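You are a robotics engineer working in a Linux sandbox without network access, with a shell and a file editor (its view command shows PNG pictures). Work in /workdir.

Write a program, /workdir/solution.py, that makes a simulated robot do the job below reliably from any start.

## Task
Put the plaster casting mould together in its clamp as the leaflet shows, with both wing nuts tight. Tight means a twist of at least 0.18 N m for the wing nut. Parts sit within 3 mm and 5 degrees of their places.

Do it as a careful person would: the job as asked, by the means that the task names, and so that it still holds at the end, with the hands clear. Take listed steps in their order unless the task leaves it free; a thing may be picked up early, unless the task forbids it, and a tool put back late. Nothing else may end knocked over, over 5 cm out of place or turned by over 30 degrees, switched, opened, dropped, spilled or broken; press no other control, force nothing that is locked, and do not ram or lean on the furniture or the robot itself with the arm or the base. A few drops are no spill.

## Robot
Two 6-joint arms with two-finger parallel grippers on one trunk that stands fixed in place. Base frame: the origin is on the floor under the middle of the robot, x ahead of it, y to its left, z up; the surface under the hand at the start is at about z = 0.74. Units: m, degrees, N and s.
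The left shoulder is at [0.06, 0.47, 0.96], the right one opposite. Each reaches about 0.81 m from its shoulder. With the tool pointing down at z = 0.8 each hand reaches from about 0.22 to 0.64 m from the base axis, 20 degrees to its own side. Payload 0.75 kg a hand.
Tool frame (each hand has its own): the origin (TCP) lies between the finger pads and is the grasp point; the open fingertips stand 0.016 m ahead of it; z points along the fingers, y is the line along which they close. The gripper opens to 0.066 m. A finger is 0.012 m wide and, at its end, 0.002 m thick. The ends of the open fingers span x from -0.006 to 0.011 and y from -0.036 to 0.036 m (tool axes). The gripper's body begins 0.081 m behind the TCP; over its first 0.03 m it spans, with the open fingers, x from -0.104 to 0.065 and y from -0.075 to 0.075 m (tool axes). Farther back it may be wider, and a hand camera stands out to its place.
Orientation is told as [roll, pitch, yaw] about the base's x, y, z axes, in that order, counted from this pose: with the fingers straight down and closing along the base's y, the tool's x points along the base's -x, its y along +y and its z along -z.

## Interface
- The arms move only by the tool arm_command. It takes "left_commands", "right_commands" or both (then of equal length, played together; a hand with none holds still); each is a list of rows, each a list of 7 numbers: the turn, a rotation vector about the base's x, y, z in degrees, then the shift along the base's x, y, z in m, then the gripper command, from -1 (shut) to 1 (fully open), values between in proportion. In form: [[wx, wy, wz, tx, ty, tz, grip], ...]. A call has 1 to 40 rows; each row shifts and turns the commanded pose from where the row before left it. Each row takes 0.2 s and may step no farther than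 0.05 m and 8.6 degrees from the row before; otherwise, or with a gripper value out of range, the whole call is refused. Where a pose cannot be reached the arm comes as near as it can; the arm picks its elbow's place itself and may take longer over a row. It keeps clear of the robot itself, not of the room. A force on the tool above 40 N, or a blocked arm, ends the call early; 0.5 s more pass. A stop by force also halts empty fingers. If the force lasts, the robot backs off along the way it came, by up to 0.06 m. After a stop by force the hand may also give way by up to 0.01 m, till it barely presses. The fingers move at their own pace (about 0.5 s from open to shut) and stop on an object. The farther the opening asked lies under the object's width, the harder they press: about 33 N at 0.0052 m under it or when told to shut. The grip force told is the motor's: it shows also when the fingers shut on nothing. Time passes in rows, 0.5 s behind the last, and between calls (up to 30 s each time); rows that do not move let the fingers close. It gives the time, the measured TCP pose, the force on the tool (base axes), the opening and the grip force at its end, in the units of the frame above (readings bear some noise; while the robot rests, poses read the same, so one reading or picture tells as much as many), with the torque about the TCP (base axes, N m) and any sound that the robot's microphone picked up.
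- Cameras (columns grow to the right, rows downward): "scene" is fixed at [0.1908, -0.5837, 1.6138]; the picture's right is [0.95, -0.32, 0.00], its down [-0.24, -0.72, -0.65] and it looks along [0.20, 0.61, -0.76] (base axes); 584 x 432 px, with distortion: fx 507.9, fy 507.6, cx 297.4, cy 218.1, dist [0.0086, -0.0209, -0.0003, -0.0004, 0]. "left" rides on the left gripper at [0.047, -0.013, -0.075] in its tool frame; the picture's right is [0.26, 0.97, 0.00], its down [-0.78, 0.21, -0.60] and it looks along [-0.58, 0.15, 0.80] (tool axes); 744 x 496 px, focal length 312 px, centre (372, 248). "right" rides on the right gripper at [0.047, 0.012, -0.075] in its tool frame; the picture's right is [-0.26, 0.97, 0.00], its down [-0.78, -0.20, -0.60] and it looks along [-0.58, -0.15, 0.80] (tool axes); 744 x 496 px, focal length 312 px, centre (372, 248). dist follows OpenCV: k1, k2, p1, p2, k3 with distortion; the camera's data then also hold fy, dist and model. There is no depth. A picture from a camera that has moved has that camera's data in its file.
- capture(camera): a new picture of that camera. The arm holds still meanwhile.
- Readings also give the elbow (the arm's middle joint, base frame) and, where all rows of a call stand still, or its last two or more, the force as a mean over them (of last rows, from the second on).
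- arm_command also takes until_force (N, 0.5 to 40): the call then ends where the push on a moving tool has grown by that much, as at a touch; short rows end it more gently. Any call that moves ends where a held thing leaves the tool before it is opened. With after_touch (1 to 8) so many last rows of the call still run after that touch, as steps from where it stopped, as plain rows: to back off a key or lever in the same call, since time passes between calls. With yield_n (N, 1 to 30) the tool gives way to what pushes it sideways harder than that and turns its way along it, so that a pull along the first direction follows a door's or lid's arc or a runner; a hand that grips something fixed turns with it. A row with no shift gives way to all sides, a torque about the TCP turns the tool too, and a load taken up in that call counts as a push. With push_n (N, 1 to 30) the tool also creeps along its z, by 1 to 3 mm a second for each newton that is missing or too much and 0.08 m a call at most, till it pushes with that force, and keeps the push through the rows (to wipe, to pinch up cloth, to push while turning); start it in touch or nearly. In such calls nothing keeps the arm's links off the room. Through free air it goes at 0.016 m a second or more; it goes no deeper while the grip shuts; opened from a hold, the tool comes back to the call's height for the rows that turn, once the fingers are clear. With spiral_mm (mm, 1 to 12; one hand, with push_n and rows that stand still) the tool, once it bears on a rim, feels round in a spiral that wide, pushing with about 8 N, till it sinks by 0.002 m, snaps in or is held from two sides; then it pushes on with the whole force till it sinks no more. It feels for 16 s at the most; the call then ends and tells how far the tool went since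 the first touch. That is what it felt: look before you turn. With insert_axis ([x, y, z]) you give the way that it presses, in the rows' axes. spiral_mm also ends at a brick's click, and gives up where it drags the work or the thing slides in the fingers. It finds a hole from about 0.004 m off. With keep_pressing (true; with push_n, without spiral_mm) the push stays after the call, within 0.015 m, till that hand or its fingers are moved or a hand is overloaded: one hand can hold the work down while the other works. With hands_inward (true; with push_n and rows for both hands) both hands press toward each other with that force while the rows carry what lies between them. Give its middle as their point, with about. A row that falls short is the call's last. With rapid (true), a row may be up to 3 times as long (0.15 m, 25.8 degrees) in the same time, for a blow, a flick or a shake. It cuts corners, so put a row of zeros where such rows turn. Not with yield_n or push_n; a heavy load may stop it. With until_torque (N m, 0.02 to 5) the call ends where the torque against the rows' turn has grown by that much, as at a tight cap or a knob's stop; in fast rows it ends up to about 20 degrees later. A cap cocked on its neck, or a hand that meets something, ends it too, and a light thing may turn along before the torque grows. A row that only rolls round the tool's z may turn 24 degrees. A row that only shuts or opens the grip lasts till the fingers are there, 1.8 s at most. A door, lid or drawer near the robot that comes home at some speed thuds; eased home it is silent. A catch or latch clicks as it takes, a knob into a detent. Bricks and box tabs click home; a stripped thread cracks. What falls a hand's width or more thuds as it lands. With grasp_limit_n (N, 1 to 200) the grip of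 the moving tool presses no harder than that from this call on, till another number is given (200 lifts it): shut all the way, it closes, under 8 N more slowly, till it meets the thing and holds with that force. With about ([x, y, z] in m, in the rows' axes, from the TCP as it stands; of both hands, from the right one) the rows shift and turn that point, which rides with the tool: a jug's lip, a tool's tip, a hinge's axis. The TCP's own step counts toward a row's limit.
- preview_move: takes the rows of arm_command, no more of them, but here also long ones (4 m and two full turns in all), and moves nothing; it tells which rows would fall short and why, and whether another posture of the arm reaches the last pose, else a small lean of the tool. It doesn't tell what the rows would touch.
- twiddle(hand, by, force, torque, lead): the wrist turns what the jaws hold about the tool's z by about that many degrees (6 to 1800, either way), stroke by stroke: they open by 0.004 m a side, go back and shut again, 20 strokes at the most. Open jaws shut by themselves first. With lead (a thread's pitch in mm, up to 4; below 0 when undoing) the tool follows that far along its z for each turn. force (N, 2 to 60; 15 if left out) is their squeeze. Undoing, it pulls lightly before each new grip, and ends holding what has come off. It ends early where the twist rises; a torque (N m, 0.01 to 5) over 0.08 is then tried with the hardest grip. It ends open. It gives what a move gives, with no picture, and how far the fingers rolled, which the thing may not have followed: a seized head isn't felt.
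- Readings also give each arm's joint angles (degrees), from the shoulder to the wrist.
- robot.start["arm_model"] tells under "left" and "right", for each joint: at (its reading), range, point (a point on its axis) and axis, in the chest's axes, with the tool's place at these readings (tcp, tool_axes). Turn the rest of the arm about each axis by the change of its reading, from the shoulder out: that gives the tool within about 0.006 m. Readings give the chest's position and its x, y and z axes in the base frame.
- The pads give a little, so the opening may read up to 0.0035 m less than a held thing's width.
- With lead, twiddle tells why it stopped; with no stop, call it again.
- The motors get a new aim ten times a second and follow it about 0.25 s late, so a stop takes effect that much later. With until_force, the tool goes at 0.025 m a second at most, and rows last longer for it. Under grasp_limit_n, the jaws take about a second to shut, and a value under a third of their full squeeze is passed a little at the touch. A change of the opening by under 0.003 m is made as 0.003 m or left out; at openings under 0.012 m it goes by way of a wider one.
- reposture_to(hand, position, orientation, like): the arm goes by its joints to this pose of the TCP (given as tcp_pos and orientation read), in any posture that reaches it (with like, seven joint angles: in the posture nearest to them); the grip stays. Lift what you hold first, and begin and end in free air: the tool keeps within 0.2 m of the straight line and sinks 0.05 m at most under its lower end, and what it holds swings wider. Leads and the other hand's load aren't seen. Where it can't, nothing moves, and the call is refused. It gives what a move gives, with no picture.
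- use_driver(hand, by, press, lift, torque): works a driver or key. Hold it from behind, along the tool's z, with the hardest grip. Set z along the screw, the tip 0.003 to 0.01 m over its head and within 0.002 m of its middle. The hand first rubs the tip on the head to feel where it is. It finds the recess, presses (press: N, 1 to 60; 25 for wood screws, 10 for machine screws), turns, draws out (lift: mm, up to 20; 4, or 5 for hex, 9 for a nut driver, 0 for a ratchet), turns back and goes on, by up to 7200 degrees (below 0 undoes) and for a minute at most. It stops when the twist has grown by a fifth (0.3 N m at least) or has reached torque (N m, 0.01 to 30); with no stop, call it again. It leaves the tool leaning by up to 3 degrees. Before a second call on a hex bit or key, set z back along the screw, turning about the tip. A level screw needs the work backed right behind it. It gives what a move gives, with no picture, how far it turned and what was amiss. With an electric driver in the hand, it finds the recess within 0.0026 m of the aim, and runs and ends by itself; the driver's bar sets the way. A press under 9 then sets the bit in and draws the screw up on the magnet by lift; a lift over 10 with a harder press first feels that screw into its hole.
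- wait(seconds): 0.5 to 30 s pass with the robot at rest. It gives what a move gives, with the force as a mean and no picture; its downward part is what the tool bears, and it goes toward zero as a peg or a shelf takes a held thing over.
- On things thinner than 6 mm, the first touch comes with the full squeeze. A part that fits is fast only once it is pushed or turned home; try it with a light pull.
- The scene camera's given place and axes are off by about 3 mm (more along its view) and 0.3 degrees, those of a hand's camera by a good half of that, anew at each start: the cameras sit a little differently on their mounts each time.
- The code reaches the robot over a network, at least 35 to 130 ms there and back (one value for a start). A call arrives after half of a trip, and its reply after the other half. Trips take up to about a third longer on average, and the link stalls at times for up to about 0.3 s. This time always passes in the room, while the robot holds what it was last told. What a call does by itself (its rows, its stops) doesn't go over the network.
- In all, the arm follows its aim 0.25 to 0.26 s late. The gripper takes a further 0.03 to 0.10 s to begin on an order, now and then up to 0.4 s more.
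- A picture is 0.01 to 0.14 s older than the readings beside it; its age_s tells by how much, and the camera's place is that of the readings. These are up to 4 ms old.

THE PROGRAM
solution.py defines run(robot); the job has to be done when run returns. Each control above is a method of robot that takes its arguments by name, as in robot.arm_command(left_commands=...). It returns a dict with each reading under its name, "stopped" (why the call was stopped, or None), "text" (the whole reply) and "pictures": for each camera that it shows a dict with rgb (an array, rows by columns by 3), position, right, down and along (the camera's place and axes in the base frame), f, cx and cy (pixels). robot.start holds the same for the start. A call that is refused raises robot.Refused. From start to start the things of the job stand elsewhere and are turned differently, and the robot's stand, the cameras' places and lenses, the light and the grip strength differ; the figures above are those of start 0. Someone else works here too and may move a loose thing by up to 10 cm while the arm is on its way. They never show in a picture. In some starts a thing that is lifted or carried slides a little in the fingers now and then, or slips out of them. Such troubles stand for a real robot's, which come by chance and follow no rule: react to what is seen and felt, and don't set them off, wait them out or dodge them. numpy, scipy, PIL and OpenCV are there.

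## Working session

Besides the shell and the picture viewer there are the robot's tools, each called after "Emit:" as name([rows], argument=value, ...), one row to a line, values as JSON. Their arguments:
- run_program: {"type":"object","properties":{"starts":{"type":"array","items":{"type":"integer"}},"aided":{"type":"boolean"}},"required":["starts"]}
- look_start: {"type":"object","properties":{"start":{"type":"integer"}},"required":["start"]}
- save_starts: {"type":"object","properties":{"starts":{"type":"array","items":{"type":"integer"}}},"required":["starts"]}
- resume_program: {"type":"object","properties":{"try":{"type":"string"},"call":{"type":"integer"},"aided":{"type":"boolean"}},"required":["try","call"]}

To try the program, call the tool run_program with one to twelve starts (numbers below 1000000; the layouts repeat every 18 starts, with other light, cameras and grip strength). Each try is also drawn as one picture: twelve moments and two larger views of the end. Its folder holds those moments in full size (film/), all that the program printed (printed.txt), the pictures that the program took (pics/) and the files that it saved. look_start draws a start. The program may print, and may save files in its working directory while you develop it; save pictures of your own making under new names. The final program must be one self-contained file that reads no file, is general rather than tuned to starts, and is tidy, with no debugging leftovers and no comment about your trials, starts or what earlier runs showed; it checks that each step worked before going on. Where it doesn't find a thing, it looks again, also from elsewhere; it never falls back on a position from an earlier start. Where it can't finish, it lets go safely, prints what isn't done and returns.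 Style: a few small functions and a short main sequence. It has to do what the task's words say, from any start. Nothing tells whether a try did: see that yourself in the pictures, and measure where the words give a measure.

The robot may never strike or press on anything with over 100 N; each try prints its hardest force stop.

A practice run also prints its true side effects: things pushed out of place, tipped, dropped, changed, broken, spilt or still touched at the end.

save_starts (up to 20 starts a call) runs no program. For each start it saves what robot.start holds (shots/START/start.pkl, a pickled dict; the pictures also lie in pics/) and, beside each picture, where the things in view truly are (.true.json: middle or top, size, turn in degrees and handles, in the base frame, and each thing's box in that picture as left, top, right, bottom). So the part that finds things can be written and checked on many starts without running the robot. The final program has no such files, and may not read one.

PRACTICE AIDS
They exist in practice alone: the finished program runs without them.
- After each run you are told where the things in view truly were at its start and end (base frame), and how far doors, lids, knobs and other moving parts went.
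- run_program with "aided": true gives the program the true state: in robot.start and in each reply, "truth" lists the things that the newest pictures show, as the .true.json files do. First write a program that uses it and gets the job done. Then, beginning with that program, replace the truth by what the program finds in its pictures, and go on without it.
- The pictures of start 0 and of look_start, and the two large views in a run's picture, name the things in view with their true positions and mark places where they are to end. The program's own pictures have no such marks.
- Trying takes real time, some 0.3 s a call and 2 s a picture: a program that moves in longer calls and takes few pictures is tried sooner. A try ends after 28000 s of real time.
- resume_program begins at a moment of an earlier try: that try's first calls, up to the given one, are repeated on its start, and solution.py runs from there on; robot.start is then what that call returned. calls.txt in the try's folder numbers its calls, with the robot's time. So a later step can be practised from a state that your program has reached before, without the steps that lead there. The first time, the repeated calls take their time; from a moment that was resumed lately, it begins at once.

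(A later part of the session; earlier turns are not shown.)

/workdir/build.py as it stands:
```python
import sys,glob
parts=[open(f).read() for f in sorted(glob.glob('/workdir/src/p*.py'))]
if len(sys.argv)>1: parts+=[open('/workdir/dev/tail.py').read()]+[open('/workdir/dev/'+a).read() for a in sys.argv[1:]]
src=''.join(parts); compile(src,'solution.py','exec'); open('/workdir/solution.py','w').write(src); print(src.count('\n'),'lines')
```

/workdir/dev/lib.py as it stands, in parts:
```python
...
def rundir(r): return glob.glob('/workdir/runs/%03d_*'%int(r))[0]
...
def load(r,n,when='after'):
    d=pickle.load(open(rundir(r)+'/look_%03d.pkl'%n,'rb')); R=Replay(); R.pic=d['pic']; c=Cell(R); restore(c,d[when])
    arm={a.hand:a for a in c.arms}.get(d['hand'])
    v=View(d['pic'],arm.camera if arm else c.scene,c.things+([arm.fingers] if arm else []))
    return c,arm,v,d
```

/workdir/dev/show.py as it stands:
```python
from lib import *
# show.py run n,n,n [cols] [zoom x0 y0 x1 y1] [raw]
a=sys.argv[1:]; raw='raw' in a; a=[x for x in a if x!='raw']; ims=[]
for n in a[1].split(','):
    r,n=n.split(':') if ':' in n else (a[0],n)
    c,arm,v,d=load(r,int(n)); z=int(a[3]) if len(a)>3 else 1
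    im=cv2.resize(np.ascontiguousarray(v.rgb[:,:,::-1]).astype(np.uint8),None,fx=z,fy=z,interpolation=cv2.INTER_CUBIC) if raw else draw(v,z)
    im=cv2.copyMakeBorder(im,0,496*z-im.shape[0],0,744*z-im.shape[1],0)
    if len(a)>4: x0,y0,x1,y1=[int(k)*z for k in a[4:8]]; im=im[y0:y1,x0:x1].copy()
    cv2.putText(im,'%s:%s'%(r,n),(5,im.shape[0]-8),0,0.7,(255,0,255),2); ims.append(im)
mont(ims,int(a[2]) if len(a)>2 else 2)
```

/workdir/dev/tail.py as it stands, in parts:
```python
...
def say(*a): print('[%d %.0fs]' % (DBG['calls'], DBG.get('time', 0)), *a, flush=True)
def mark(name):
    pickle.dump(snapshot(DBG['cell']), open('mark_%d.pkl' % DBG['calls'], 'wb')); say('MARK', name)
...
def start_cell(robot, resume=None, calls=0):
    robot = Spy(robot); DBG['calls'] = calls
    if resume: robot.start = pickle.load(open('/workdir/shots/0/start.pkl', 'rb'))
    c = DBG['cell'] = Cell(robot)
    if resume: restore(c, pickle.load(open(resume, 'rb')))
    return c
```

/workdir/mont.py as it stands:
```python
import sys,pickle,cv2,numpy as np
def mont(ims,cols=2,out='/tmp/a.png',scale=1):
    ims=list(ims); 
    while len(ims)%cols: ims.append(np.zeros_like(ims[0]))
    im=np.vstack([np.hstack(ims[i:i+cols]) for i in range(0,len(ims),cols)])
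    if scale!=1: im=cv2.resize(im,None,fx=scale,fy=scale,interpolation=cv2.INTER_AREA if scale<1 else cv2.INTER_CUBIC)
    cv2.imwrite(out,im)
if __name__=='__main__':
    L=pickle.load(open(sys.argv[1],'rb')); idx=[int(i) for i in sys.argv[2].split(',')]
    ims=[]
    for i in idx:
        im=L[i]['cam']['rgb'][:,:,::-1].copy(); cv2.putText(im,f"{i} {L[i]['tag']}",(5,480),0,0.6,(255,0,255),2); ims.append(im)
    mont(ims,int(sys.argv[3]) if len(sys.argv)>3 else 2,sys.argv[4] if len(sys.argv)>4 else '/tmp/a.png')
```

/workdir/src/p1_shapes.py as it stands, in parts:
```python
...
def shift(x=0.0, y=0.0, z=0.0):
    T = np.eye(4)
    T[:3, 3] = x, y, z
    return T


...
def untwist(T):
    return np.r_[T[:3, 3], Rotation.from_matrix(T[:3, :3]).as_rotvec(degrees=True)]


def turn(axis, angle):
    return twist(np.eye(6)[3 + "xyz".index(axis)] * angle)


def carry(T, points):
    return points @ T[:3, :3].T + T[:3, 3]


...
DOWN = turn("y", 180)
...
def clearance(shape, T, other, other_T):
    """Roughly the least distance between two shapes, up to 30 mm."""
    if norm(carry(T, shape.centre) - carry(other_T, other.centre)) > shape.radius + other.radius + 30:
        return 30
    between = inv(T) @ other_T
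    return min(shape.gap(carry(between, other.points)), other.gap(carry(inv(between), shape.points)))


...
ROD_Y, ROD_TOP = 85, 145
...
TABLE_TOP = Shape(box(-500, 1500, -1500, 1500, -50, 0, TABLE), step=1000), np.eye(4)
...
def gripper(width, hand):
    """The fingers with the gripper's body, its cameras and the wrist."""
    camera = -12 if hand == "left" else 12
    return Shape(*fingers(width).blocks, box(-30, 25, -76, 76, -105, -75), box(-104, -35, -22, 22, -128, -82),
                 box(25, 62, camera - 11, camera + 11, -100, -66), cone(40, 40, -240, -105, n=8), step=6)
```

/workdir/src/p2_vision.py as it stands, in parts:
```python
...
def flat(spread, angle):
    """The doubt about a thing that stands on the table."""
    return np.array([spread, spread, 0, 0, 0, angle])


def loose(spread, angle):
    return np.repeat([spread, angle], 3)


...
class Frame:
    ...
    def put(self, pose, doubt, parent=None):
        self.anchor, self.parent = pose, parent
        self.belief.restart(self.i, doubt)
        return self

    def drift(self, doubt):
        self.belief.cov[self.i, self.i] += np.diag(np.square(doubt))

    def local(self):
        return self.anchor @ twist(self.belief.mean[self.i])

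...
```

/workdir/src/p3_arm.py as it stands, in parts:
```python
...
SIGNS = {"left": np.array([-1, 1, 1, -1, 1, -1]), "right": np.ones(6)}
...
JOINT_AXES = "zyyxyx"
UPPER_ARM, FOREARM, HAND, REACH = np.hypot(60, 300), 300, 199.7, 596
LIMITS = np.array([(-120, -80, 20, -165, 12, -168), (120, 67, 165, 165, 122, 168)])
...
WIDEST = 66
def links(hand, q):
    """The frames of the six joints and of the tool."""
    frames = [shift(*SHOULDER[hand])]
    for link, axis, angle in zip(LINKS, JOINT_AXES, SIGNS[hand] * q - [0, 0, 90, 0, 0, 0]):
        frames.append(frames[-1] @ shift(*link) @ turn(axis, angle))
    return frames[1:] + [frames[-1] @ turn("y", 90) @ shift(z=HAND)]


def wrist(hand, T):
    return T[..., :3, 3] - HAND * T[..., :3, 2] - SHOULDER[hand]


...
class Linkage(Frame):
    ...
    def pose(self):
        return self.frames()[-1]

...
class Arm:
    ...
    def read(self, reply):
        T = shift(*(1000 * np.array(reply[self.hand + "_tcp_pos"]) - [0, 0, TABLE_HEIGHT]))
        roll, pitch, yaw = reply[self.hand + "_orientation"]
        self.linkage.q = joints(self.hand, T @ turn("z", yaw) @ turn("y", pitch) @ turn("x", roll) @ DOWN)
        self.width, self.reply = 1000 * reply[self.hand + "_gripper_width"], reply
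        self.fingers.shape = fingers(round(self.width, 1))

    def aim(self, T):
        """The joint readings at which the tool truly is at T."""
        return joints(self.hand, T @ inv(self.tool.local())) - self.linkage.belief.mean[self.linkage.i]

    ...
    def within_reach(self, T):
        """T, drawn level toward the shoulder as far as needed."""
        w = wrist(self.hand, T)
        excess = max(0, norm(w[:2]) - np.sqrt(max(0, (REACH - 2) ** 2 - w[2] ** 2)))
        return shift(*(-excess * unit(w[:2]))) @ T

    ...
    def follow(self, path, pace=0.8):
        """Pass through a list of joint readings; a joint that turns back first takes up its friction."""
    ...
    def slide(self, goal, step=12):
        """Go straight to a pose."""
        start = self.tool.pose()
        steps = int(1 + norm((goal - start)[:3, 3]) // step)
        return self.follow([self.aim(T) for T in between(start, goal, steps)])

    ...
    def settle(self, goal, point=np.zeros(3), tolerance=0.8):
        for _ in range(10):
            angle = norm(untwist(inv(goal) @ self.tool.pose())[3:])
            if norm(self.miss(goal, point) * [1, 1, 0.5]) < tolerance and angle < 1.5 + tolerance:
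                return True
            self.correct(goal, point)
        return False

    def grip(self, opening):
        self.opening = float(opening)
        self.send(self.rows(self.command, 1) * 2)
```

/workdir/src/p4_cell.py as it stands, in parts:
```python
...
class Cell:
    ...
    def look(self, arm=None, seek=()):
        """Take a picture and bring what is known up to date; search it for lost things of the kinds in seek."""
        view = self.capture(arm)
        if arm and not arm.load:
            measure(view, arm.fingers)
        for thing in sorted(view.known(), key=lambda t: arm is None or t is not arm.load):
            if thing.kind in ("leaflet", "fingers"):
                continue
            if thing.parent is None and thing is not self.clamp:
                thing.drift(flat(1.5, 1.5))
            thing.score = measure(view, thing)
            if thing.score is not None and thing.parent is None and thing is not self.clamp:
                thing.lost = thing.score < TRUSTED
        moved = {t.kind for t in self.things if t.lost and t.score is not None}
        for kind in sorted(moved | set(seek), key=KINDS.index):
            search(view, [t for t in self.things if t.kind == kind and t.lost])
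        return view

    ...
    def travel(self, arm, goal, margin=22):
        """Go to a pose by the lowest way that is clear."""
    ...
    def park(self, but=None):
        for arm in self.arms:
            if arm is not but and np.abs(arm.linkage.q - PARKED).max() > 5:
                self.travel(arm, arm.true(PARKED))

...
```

```bash
cd /workdir; cat > src/p5_plan.py <<'E'


# ---------------------------------------------------------------- choosing grasps

TIP = np.array([3.5, 0, 16])
OPENING = {"foot": 60, "side": 32, "collar": 42, "bar": 66, "nut": 56}
BACK_OFF = 45


def pinch(x, y, z, azimuth, tilt, lean=0):
    """The tool's pose with its fingertips about a point; it tilts about the closing axis and leans toward a finger."""
    z += 5.5 * abs(np.sin(np.radians(tilt)))
    return shift(x, y, z) @ turn("z", azimuth) @ turn("x", lean) @ turn("y", tilt) @ DOWN @ shift(*-TIP)


@lru_cache(None)
def grasps(kind):
    """Tool poses in a part's frame, and how awkward each is."""
    found = []
    for flip, tilt in product((0, 180), range(-50, 51, 5)):
        cost, along = (tilt / 30) ** 2, (1 if flip else -1) * 5 * np.tan(np.radians(tilt))
        if kind == "foot":
            found += [(pinch(0, 0, 15, flip + a, tilt), cost) for a in range(0, 180, 10)]
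        elif kind == "side":
            found += [(pinch(along, 37, 55 + abs(tilt) / 12, flip, tilt, lean), cost + (lean / 9) ** 2)
                      for lean in range(-25, 26, 5)]
        elif kind == "collar":
            found += [(turn("z", a) @ pinch(along, 43, 8.5, flip, tilt), cost) for a in range(0, 360, 90)]
        elif kind == "bar":
            found += [(pinch(0, y, 2.5, flip + 90, tilt), cost + (y / 40) ** 2) for y in range(-50, 51, 10)]
        else:
            found += [(pinch(0, 0, 7, flip, tilt), cost)]
    return np.array([G for G, _ in found]), np.array([cost for _, cost in found])


def strain(arm, tools, rise):
    """What it costs an arm to work at these tool poses and a little above them; infinite if it can't."""
    q = arm.aim(tools)
    stretch = np.maximum(*(norm(wrist(arm.hand, T), axis=-1) for T in (tools, shift(z=rise) @ tools)))
    fine = (stretch < REACH - 2) & ((q > LIMITS[0] + 3) & (q < LIMITS[1] - 3)).all(-1)
    cost = (np.maximum(0, stretch - 575) / 25) ** 2 + (q[..., 3] / 90) ** 2 + (q[..., 5] / 130) ** 4 + (20 / q[..., 4]) ** 2
    return np.where(fine, cost, np.inf)


def fits(cell, arm, thing, T):
    """Whether the open hand has room at T and on its way there."""
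    obstacles = cell.obstacles(but=[thing])
    hand = gripper(OPENING[thing.kind], arm.hand)
    return all(clearance(hand, T @ shift(z=-back), *obstacle) > 7
               for back in (7, BACK_OFF) for obstacle in obstacles + [TABLE_TOP])


def transfers(cell, thing, start, ends, rise):
    """Ways to take a part from start to one of the ends in one grasp, as (cost, arm, grasp, end), the best first."""
    G, awkward = grasps(thing.kind)
    costs = np.array([[awkward + at_start + strain(arm, end @ G, rise) for end in ends]
                      for arm in cell.arms for at_start in [strain(arm, start @ G, 20)]])
    for flat_index in np.argsort(costs, None)[:min(300, np.isfinite(costs).sum())]:
        a, e, g = np.unravel_index(flat_index, costs.shape)
        if all(fits(cell, cell.arms[a], thing, T @ G[g]) for T in (ends[e], start)):
            yield costs[a, e, g], cell.arms[a], G[g], ends[e]
E
cat > src/p6_handle.py <<'E'


# ---------------------------------------------------------------- picking and placing

def pick(cell, arm, thing, grasp):
    """Take a part and lift it; gives whether the hand holds it."""
    cell.park(but=arm)
    arm.opening = WIDEST
    planned = thing.pose()
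    cell.travel(arm, arm.within_reach(planned @ grasp @ shift(z=-BACK_OFF)))
    for back in (20, 0):
        cell.look(arm)
        if thing.lost or norm(untwist(inv(planned) @ thing.pose())) > 12:
            return False
        arm.opening = OPENING[thing.kind]
        goal = thing.pose() @ grasp @ shift(z=-back)
        arm.slide(goal)
        arm.settle(goal, TIP, 1.2 if back == 0 else 2)
    arm.grip(0)
    if arm.width < 4:
        arm.grip(OPENING[thing.kind])
        return False
    arm.load = thing.put(inv(arm.tool.pose()) @ thing.pose(), loose(2, 2), arm.tool)
    arm.slide(arm.within_reach(shift(z=25) @ arm.tool.pose()))
    return True
E
python - <<'E'
s=open('/workdir/src/p4_cell.py').read()
s=s.replace('''                thing.drift(flat(1.5, 1.5))
''','''                thing.drift(flat(1.5, 1.5))
            elif arm and thing is arm.load:
                thing.drift(loose(1.5, 2))
''')
open('/workdir/src/p4_cell.py','w').write(s)
E
cat > dev/e3.py <<'E'
def state(a,tag=''):
    r=a.reply; say(tag,'tip',carry(a.tool.pose(),TIP),'w %.1f'%a.width,'lag',(a.command-a.linkage.q).round(2),'F',r[a.hand+'_contact_force'],'T',r[a.hand+'_torque'])
def run(robot):
    c=start_cell(robot,'/workdir/runs/009_start0/mark_18.pkl',18)
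    nut=c.things[-1]; rod=lambda:c.clamp.pose()@shift(0,-ROD_Y,ROD_TOP)
    yaws=range(0,360,15)
    cost,a,G,end=next(transfers(c,nut,nut.pose(),[rod()@turn('z',y) for y in yaws],15)); spin=inv(rod())@end
    say(cost,a.hand,untwist(G),a.aim(end@G))
    say('pick',pick(c,a,nut,G)); state(a); c.look(a); say('in hand',untwist(G@nut.local()))
    goal=lambda z:rod()@spin@shift(z=z)@inv(nut.local())
    c.travel(a,goal(20)); c.look(a); say('in hand',untwist(G@nut.local()))
    for z in (8,2.5):
        a.slide(goal(z)); a.settle(goal(z),nut.local()[:3,3],0.7); c.look(a); say('nut vs rod',untwist(inv(rod()@spin)@nut.pose()),'in hand',untwist(G@nut.local()))
    a.settle(goal(2),nut.local()[:3,3],0.6); mark('above')
    say('nut vs rod',untwist(inv(rod()@spin)@nut.pose()))
    for k in range(6):
        a.follow([a.linkage.q+[0,0.3,0,0,0,0]]); state(a); say('nut vs rod',untwist(inv(rod()@spin)@nut.pose()))
    c.look(a); say('nut vs rod',untwist(inv(rod()@spin)@nut.pose()),'in hand',untwist(G@nut.local())); mark('down')
E
python build.py e3.py
```

```text
1021 lines
```

Emit:
resume_program(try="009_start0", call=18, aided=true)

```text
start 0: the program ran to its end; ended at 92 s after 43 calls; force stops 0; side effects: mould nut1 is still touched; mould nut1 does not stay where it was left; picture: runs/011_start0/film.png
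truly, at the start (base frame, m): mould foot middle [0.335, 0.266, 0.754], turned 130.0 degrees; mould side middle [0.441, -0.287, 0.775], turned 176.0 degrees; mould side middle [0.316, -0.048, 0.775], turned -31.0 degrees; mould side middle [0.613, 0.074, 0.775], turned 25.0 degrees; mould side middle [0.619, -0.157, 0.775], turned -78.0 degrees; pouring collar middle [0.369, 0.452, 0.751], turned 80.0 degrees; clamp bar middle [0.518, 0.3, 0.746], turned 78.0 degrees; wing nut middle [0.555, -0.333, 0.75], turned -33.0 degrees; wing nut middle [0.357, -0.148, 0.75], turned 101.0 degrees
truly, at the end (base frame, m): mould foot middle [0.335, 0.266, 0.754], turned 130.0 degrees; mould side middle [0.441, -0.287, 0.775], turned 176.0 degrees; mould side middle [0.613, 0.074, 0.775], turned 25.0 degrees; mould side middle [0.619, -0.157, 0.775], turned -78.0 degrees; pouring collar middle [0.369, 0.452, 0.751], turned 80.0 degrees; clamp bar middle [0.518, 0.3, 0.746], turned 78.0 degrees; wing nut middle [0.555, -0.333, 0.75], turned -33.0 degrees; wing nut middle [0.483, -0.084, 0.895], turned 150.0 degrees; leaflet middle [0.806, -0.007, 0.873], turned -97.0 degrees
[18 0s] 0.5713021420038438 right [  0.7   0.   24.3   0.  170.    0. ] [ 42.1  41.9  55.5   0.6  72.8 -16. ]
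[20 56s] look 1 right cl76 le74 si100 nu91 jump [ 1.2  1.   2.8  0.  -0.2  0.1] 0.5s
[23 59s] look 2 right cl75 le74 si98 nu89 jump [ 0.  -1.7 -0.8  0.  -0.1  0.1] 0.5s
[26 63s] pick True
[26 63s]  tip [ 356.3 -149.3   31.6] w 38.4 lag [-0.1 -0.1 -1.5 -0.5  0.2  0.5] F [-2.2, 0.1, -3.6] T [0.04, -0.05, -0.03]
[27 63s] look 3 right cl83 le74 si99 nu81 jump [-0.1  0.  -0.   0.1  0.   0. ] 0.5s
[27 63s] in hand [ 1.  -0.6  0.4 -0.  -0.2 -0. ]
[29 68s] look 4 right cl94 le74 si95 si96 nu74 jump [ 0.7 -1.4 -0.8 -0.3 -0.1  0.1] 0.6s
[29 68s] in hand [ 1.2 -0.7  0.3 -0.5 -0.5 -0.3]
[41 77s] look 5 right cl98 le74 si91 si95 nu78 jump [-0.3 -0.6  0.1  0.1 -0.  -0. ] 0.5s
[41 77s] nut vs rod [-1.3  0.1  2.6  0.4  0.5 -0.5] in hand [ 1.2 -0.7  0.3 -0.7 -0.5 -0.5]
[44 79s] look 6 right cl96 le74 si89 si96 nu76 jump [-0.2 -0.9 -0.3  0.  -0.1  0. ] 0.5s
[44 79s] nut vs rod [-0.5  0.2  2.8  0.1 -0.3 -0. ] in hand [ 1.2 -0.7  0.3 -0.6 -0.5 -0.4]
[54 87s] MARK above
[54 87s] nut vs rod [-1.4  2.4  1.7  0.8  0.4 -0.1]
[55 88s]  tip [480.2 -85.6 153. ] w 38.4 lag [ 0.6 -0.2  0.  -1.4 -1.1  0.8] F [-6.0, -4.8, -1.5] T [0.06, -0.11, 0.03]
[55 88s] nut vs rod [-0.8  2.3  0.4  0.8  0.2 -0.1]
[56 89s]  tip [480.8 -84.8 153.4] w 38.4 lag [ 0.6  0.2 -0.1 -1.4 -0.8  0.8] F [2.2, 1.3, 2.0] T [-0.07, 0.08, 0.08]
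[56 89s] nut vs rod [ 0.1  2.1  0.8  0.7 -0.1 -0.2]
[57 89s]  tip [481.  -84.7 153.2] w 38.4 lag [ 0.6  0.4  0.2 -1.3 -1.   0.7] F [-6.7, -6.2, 0.7] T [0.11, -0.07, 0.09]
[57 89s] nut vs rod [ 0.4  2.   0.5  0.6  0.  -0.2]
[58 90s]  tip [481.  -84.8 153.1] w 38.4 lag [ 0.6  0.6  0.3 -1.3 -1.1  0.8] F [-4.2, -3.7, 5.4] T [-0.05, 0.12, 0.08]
[58 90s] nut vs rod [ 0.2  2.   0.4  0.6  0.1 -0.1]
[59 91s]  tip [481.  -84.7 153.1] w 38.4 lag [ 0.6  0.8  0.5 -1.2 -1.3  0.8] F [-7.6, -8.5, 7.1] T [-0.03, -0.07, 0.03]
[59 91s] nut vs rod [ 0.3  2.   0.4  0.6  0.2 -0. ]
[60 92s]  tip [481.7 -84.2 152.9] w 38.4 lag [ 0.6  0.9  0.7 -1.3 -1.3  0.7] F [-7.6, -7.2, 7.6] T [0.04, 0.0, 0.07]
[60 92s] nut vs rod [ 1.1  1.7  0.2  0.6  0.1 -0.1]
[61 92s] look 7 right cl97 le74 si87 si96 nu74 jump [ 0.  -1.2 -1.2  0.2 -0.  -0.2] 0.5s
[61 92s] nut vs rod [-0.9  2.1 -0.   0.3  0.4 -0.1] in hand [ 1.2 -0.7  0.3 -0.8 -0.4 -0.5]
[61 92s] MARK down
```

```bash
cd /workdir/dev; python show.py 11 1,2,4,6 2 2 170 40 570 330; head -3 ../runs/011_start0/calls.txt; tail -2 ../runs/011_start0/calls.txt
```

```text
1 2.4 s arm_command
2 5.5 s arm_command
3 5.6 s capture
60 91.8 s arm_command
61 91.8 s capture
```

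View /tmp/a.png

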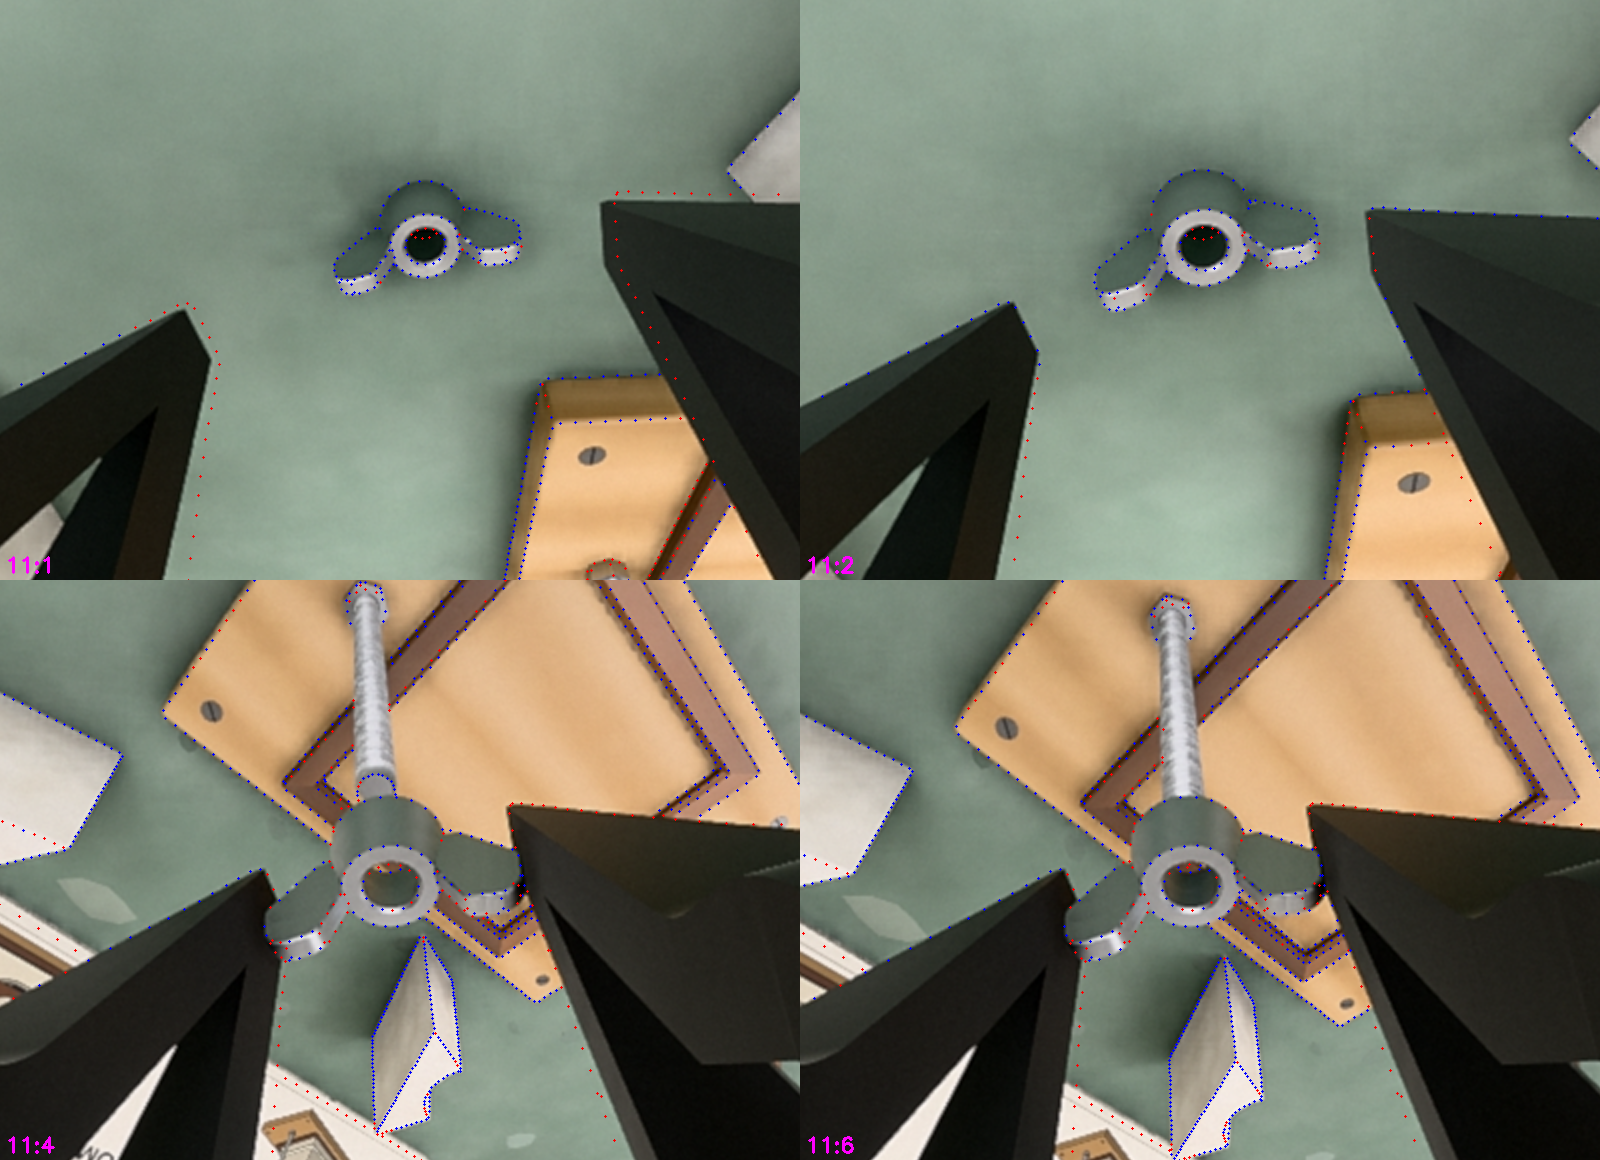

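```bash
cd /workdir/dev; cat > t4.py <<'E'
from lib import *
np.set_printoptions(precision=2,sign=' ',floatmode='fixed')
H=pickle.load(open(rundir(10)+'/h.pkl','rb'))
for hand in ('left','right'):
    h=[x for x in H if x[0]==hand]; tau=[]; lag=[]
    for x in h:
        fr=links(hand,x[3]); p=fr[-1][:3,3]
        tau.append([SIGNS[hand][j]*T[:3,'xyz'.index(a)]@(np.array(x[6])+np.cross((p-T[:3,3])/1000,x[5])) for j,(T,a) in enumerate(zip(fr,JOINT_AXES))]); lag.append(x[2]-x[4])
    tau=np.array(tau); lag=np.array(lag)
    for j in range(6):
        A=np.c_[lag[:,j],np.ones(len(h))]; k=np.linalg.lstsq(A,tau[:,j],rcond=None)[0]; print(hand,j,k,'res %.2f'%(tau[:,j]-A@k).std(),'tau sd %.2f range'%tau[:,j].std(),tau[:,j].min().round(2),tau[:,j].max().round(2))
    if hand=='right':
        for x,t,l in list(zip(h,tau,lag))[10:]: print(x[1],(x[2]-h[0][2])[:5],(x[4]-h[0][2]),t)
E
python t4.py | sed 's/ 0\./ ./g; s/-0\./-./g'
```

```text
left 0 [-.78  .31] res .29 tau sd .31 range -.86 .7
left 1 [-.88 -.18] res .45 tau sd .54 range -1.05 1.76
left 2 [-3.24 -2.93] res .70 tau sd .83 range -1.86 1.98
left 3 [-.11 -.16] res .09 tau sd .09 range -.29 .25
left 4 [-1.52  .32] res .42 tau sd .50 range -1.37 1.17
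left 5 [-.12  .15] res .04 tau sd .04 range -.07 .08
right 0 [-.91  .48] res .32 tau sd .35 range -.83 .99
right 1 [-.69  .14] res .54 tau sd .59 range -1.27 1.37
right 2 [-3.02 -.69] res .92 tau sd 1.13 range -1.87 2.72
right 3 [-.24 -.42] res .10 tau sd .10 range -.2 .25
right 4 [-1.23 -.04] res .65 tau sd .71 range -1.29 1.61
right 5 [-.21  .35] res .04 tau sd .05 range -.08 .09
rest [ .00  .00  .00  .00  .00] [-.40 -.28  .81  1.85  .23 -1.51] [ .31 -.09  1.17  .09  .92  .05]
rest [ .00  .00  .00  .00  .00] [-.40 -.28  .71  1.85  .23 -1.51] [-.11  .19  1.49  .00  1.04  .05]
j3 [ .00  .00  .00  .20  .00] [-.40 -.28  .71  1.95  .33 -1.61] [ .14  .56  2.07  .07  1.28  .08]
j3 [ .00  .00  .00  .40  .00] [-.40 -.18  .61  2.05  .53 -1.61] [ .53  .88  2.72  .09  1.61  .01]
j3 [ .00  .00  .00  .60  .00] [-.40 -.18  .51  2.65  .43 -1.81] [ .01 -.12  .52  .00  .48  .04]
j3 [ .00  .00  .00  .80  .00] [-.40 -.18  .51  2.75  .43 -1.81] [ .42  .34  1.10  .14  .72  .08]
j3 [ .00  .00  .00  1.00  .00] [-.40 -.18  .51  2.75  .73 -1.71] [ .01  .56  2.50 -.08  1.57 -.07]
j3 [ .00  .00  .00  1.20  .00] [-.40 -.18  .51  2.75  .73 -1.61] [-.26  .64  2.23 -.11  1.37 -.03]
j3 [ .00  .00  .00  1.00  .00] [-.40 -.08  .41  2.75  .73 -1.61] [-.13  .65  2.32 -.11  1.47 -.08]
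j3 [ .00  .00  .00  .80  .00] [-.40 -.08  .41  2.65  .53 -1.61] [ .48  .33  1.15  .15  .79  .00]
j3 [ .00  .00  .00  .60  .00] [-.40 -.08  .41  2.65  .53 -1.61] [ .54  .09  .89  .21  .65  .07]
j3 [ .00  .00  .00  .40  .00] [-.40 -.08  .41  2.65  .53 -1.61] [ .00 -.03  .62  .09  .47  .08]
j3 [ .00  .00  .00  .20  .00] [-.40 -.08  .41  2.15  .53 -1.61] [ .71  .30  1.13  .24  .69  .04]
j3 [ .00  .00  .00  .00  .00] [-.40 -.08  .41  2.15  .23 -1.61] [ .19 -.62 -.58  .12 -.16  .06]
j3 [ .00  .00  .00 -.20  .00] [-.40 -.08  .41  1.55  .23 -1.61] [-.20 -.30 -.19 -.04 -.02 -.02]
j3 [ .00  .00  .00 -.40  .00] [-.40 -.08  .41  1.55  .23 -1.61] [ .37 -.22  .02  .15  .11  .03]
j3 [ .00  .00  .00 -.20  .00] [-.40 -.08  .41  1.55  .23 -1.61] [-.01 -.19  .80  .00  .63  .01]
j3 [ .00  .00  .00  .00  .00] [-.40 -.08  .41  1.55  .23 -1.61] [ .10 -.40 -.17  .03  .04 -.02]
j4 [ .00  .00  .00  .00  .20] [-.40 -.08  .41  1.65  .23 -1.61] [-.02 -.43  .02 -.07  .09 -.02]
j4 [ .00  .00  .00  .00  .40] [-.40 -.08  .41  1.65  .23 -1.61] [-.27 -.66 -.64 -.05 -.24  .05]
j4 [ .00  .00  .00  .00  .60] [-.40 -.08  .41  1.75  1.13 -1.61] [ .42  .51  1.42  .12  .84  .01]
j4 [ .00  .00  .00  .00  .80] [-.40 -.08  .41  1.75  1.13 -1.61] [ .01 -.28  .41 -.02  .46  .01]
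j4 [ .00  .00  .00  .00  1.00] [-.40 -.08  .41  1.75  1.03 -1.61] [-.29 -.73 -.75 -.06 -.23  .02]
j4 [ .00  .00  .00  .00  1.20] [-.40 -.08  .51  1.75  1.63 -1.61] [ .53  .45  1.40  .12  .83 -.01]
j4 [ .00  .00  .00  .00  1.00] [-.40 -.08  .51  1.95  1.73 -1.61] [-.16  .38  2.02 -.02  1.39  .09]
j4 [ .00  .00  .00  .00  .80] [-.40 -.08  .41  1.95  1.73 -1.61] [ .22  1.15  2.29  .12  1.32  .09]
j4 [ .00  .00  .00  .00  .60] [-.40 -.08  .41  1.95  .93 -1.61] [ .02  .27  .18 -.00  .10 -.01]
j4 [ .00  .00  .00  .00  .40] [-.40 -.08  .41  1.95  .93 -1.61] [-.12 -.29  .21  .01  .30  .03]
j4 [ .00  .00  .00  .00  .20] [-.40 -.08  .41  1.95  .93 -1.61] [-.45 -.00  .73 -.05  .54  .09]
j4 [ .00  .00  .00  .00  .00] [-.40  .02  .41  1.85  .93 -1.61] [ .12  .08  1.47  .08  .98  .02]
j4 [ .00  .00  .00  .00 -.20] [-.40  .02  .41  1.85  .03 -1.61] [-.18 -.65 -.50  .01 -.08  .03]
j4 [ .00  .00  .00  .00 -.40] [-.40  .02  .41  1.85  .03 -1.61] [ .69 -.32  .23  .21  .27  .04]
j4 [ .00  .00  .00  .00 -.20] [-.40  .02  .41  1.85  .03 -1.61] [-.05 -.03  .72  .06  .53  .07]
j4 [ .00  .00  .00  .00  .00] [-.40  .02  .41  2.05  .13 -1.61] [-.05 -.29 -.47  .01 -.29  .04]
j0 [ .20  .00  .00  .00  .00] [-.40  .02  .41  2.05  .13 -1.61] [ .39  .14 -.06  .06 -.13 -.05]
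j0 [ .40  .00  .00  .00  .00] [-.40  .02  .41  1.95  .73 -1.61] [-.47  .64  1.48 -.04  .88  .07]
j0 [ .60  .00  .00  .00  .00] [-.20  .02  .41  1.85  .43 -1.61] [-.01  .03  .95  .04  .65  .01]
j0 [ .80  .00  .00  .00  .00] [ .00  .02  .41  1.75  .43 -1.61] [-.03  .37  1.45 -.05  .91 -.04]
j0 [ 1.00  .00  .00  .00  .00] [ .10  .02  .31  1.75  .73 -1.61] [-.48  .59  1.83 -.12  1.07  .02]
j0 [ 1.20  .00  .00  .00  .00] [ .40  .02  .31  1.75  .83 -1.61] [-.23  .60  1.81 -.07  1.10 -.00]
j0 [ 1.00  .00  .00  .00  .00] [ .40  .02  .31  1.75  .83 -1.51] [ .11  .12  .78  .02  .55 -.00]
j0 [ .80  .00  .00  .00  .00] [ .40  .02  .31  1.85  .83 -1.61] [ .06  .89  2.23  .06  1.29  .08]
j0 [ .60  .00  .00  .00  .00] [ .40  .02  .31  1.65  .83 -1.61] [ .13 -.14  .58  .03  .52 -.02]
j0 [ .40  .00  .00  .00  .00] [ .30  .02  .21  1.65  .83 -1.61] [ .22  .16  1.43  .05  .99 -.00]
j0 [ .20  .00  .00  .00  .00] [ .00  .02  .21  1.65  .83 -1.61] [ .99 -.21  .50  .22  .47 -.01]
j0 [ .00  .00  .00  .00  .00] [-.30  .02  .21  1.85  .33 -1.61] [ .47  .76  .70  .09  .21  .00]
j0 [-.20  .00  .00  .00  .00] [-.50  .02  .21  1.95  .43 -1.61] [ .55  .24  .61  .14  .32  .03]
j0 [-.40  .00  .00  .00  .00] [-.60  .02  .21  1.85  .33 -1.81] [-.22 -.56 -.67 -.10 -.26 -.07]
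j0 [-.20  .00  .00  .00  .00] [-.60  .02  .31  1.85  .33 -1.71] [ .32  .12 -.02  .00 -.11 -.08]
j0 [ .00  .00  .00  .00  .00] [-.60  .02  .31  1.85  .43 -1.71] [ .14  .23  .31 -.04  .10 -.07]
j2 [ .00  .00  .20  .00  .00] [-.60  .02  .31  1.85  .43 -1.71] [ .28 -.75 -.73  .03 -.22 -.04]
j2 [ .00  .00  .40  .00  .00] [-.60  .02  .71  1.85 -.07 -1.71] [-.27 -1.26 -1.85 -.06 -.87  .01]
j2 [ .00  .00  .60  .00  .00] [-.60  .02  .71  1.65  .13 -1.61] [-.30 -.37 -.84 -.12 -.54 -.02]
j2 [ .00  .00  .80  .00  .00] [-.60  .02  .71  1.95  .33 -1.61] [ .32 -1.11 -1.66  .11 -.77  .04]
j2 [ .00  .00  1.00  .00  .00] [-.60  .02  1.11  1.65  .23 -1.61] [-.07 -1.06 -1.87 -.02 -.94 -.03]
j2 [ .00  .00  1.20  .00  .00] [-.60  .02  1.11  1.95  .33 -1.61] [-.27 -1.02 -.89 -.12 -.35 -.03]
j2 [ .00  .00  1.00  .00  .00] [-.60  .02  1.21  2.05  .43 -1.61] [ .42 -.44  .24  .08  .29  .02]
j2 [ .00  .00  .80  .00  .00] [-.60  .02  1.21  1.95  .33 -1.61] [-.83 -.58 -1.04 -.20 -.52  .00]
j2 [ .00  .00  .60  .00  .00] [-.60  .02  1.21  1.85  .43 -1.61] [ .36  .29  1.23  .08  .76 -.05]
j2 [ .00  .00  .40  .00  .00] [-.60  .02  .91  1.85  .83 -1.61] [ .41  1.05  2.56  .11  1.46 -.04]
j2 [ .00  .00  .20  .00  .00] [-.60  .02  .91  1.75  .33 -1.61] [-.16 -.06  .51 -.04  .42 -.03]
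j2 [ .00  .00  .00  .00  .00] [-.60  .12  .81  1.75  .43 -1.61] [-.73  1.13  2.07 -.17  1.05 -.01]
j2 [ .00  .00 -.20  .00  .00] [-.60  .12  .41  1.75  .73 -1.61] [-.39  1.34  2.69 -.11  1.44 -.01]
j2 [ .00  .00 -.40  .00  .00] [-.60  .12  .41  1.65  .43 -1.61] [-.22  .33  1.29 -.10  .87 -.07]
j2 [ .00  .00 -.20  .00  .00] [-.60  .12  .41  1.65  .23 -1.61] [-.72  .41  .21 -.19  .07 -.02]
j2 [ .00  .00  .00  .00  .00] [-.60  .12  .41  1.65  .63 -1.61] [ .13  1.05  1.73 -.01  .86 -.01]
j1 [ .00  .40  .00  .00  .00] [-.60  .12  .31  1.65  .53 -1.61] [-.17 -.44  .95 -.15  .79 -.08]
j1 [ .00  .80  .00  .00  .00] [-.60  .22  .41  1.65 -.07 -1.61] [ .43 -1.27 -.75  .05 -.11 -.05]
j1 [ .00  1.20  .00  .00  .00] [-.60  .62  .41  1.65  .23 -1.61] [-.03 -.19  .40 -.03  .30 -.06]
j1 [ .00  1.60  .00  .00  .00] [-.60  1.22  .41  1.65  .23 -1.61] [-.02  .07  .92 -.03  .62 -.01]
j1 [ .00  2.00  .00  .00  .00] [-.60  1.72  .41  1.65  .33 -1.61] [ .10 -.20  .84 -.02  .64 -.07]
j1 [ .00  2.40  .00  .00  .00] [-.60  2.02  .41  1.65  .53 -1.61] [-.05  .09  1.23 -.07  .82 -.05]
j1 [ .00  2.00  .00  .00  .00] [-.60  2.12  .41  1.75  .23 -1.61] [ .39 -.23 -1.09  .06 -.65 -.03]
j1 [ .00  1.60  .00  .00  .00] [-.60  2.02  .41  1.75  .43 -1.61] [-.36 -.05 -.27 -.18 -.25 -.07]
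j1 [ .00  1.20  .00  .00  .00] [-.60  2.02  .41  1.75  .23 -1.61] [-.13  1.00 -.31 -.02 -.58 -.02]
j1 [ .00  .80  .00  .00  .00] [-.60  1.92  .41  1.65  .53 -1.61] [-.41  1.30 -.43 -.14 -.78 -.05]
j1 [ .00  .40  .00  .00  .00] [-.50  1.52  .41  1.65  .43 -1.61] [ .40  .90 -.51  .07 -.71 -.03]
j1 [ .00  .00  .00  .00  .00] [-.50  .92  .41  1.65  .33 -1.51] [ .11  .48 -1.65  .01 -1.29 -.02]
j1 [ .00 -.40  .00  .00  .00] [-.50  .72  .41  1.85  .53 -1.61] [ .02  1.37  .25 -.07 -.32 -.03]
j1 [ .00 -.80  .00  .00  .00] [-.50  .42  .41  1.95  .53 -1.61] [-.16  1.36  .06 -.07 -.44 -.01]
j1 [ .00 -.40  .00  .00  .00] [-.50  .42  .41  1.95  .53 -1.51] [-.72  .56 -.83 -.17 -.78  .01]
j1 [ .00  .00  .00  .00  .00] [-.50  .42  .41  1.75  .43 -1.61] [-.06  .64  .27  .01 -.06  .01]
```

```bash
cd /workdir; ls; ls src dev runs; wc -l src/*.py dev/*.py; cat build.py
```

```text
base.py
build.py
dev
mont.py
old
pics
runs
shots
solution.py
src
start0
survey.py
topview.py
dev:
e1.py
e2.py
e3.py
lib.py
show.py
t1.py
t2.py
t3.py
t4.py
tail.py

runs:
002_start1
003_start0
004_start0
005_start0
006_start0
007_start0
009_start0
010_start18
011_start0

src:
p1_shapes.py
p2_vision.py
p3_arm.py
p4_cell.py
p5_plan.py
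p6_handle.py
  196 src/p1_shapes.py
  376 src/p2_vision.py
  164 src/p3_arm.py
  131 src/p4_cell.py
   61 src/p5_plan.py
   25 src/p6_handle.py
   11 dev/e1.py
   13 dev/e2.py
   18 dev/e3.py
   27 dev/lib.py
   11 dev/show.py
   17 dev/t1.py
   19 dev/t2.py
    9 dev/t3.py
   13 dev/t4.py
   50 dev/tail.py
 1141 total
import sys,glob
parts=[open(f).read() for f in sorted(glob.glob('/workdir/src/p*.py'))]
if len(sys.argv)>1: parts+=[open('/workdir/dev/tail.py').read()]+[open('/workdir/dev/'+a).read() for a in sys.argv[1:]]
src=''.join(parts); compile(src,'solution.py','exec'); open('/workdir/solution.py','w').write(src); print(src.count('\n'),'lines')
```

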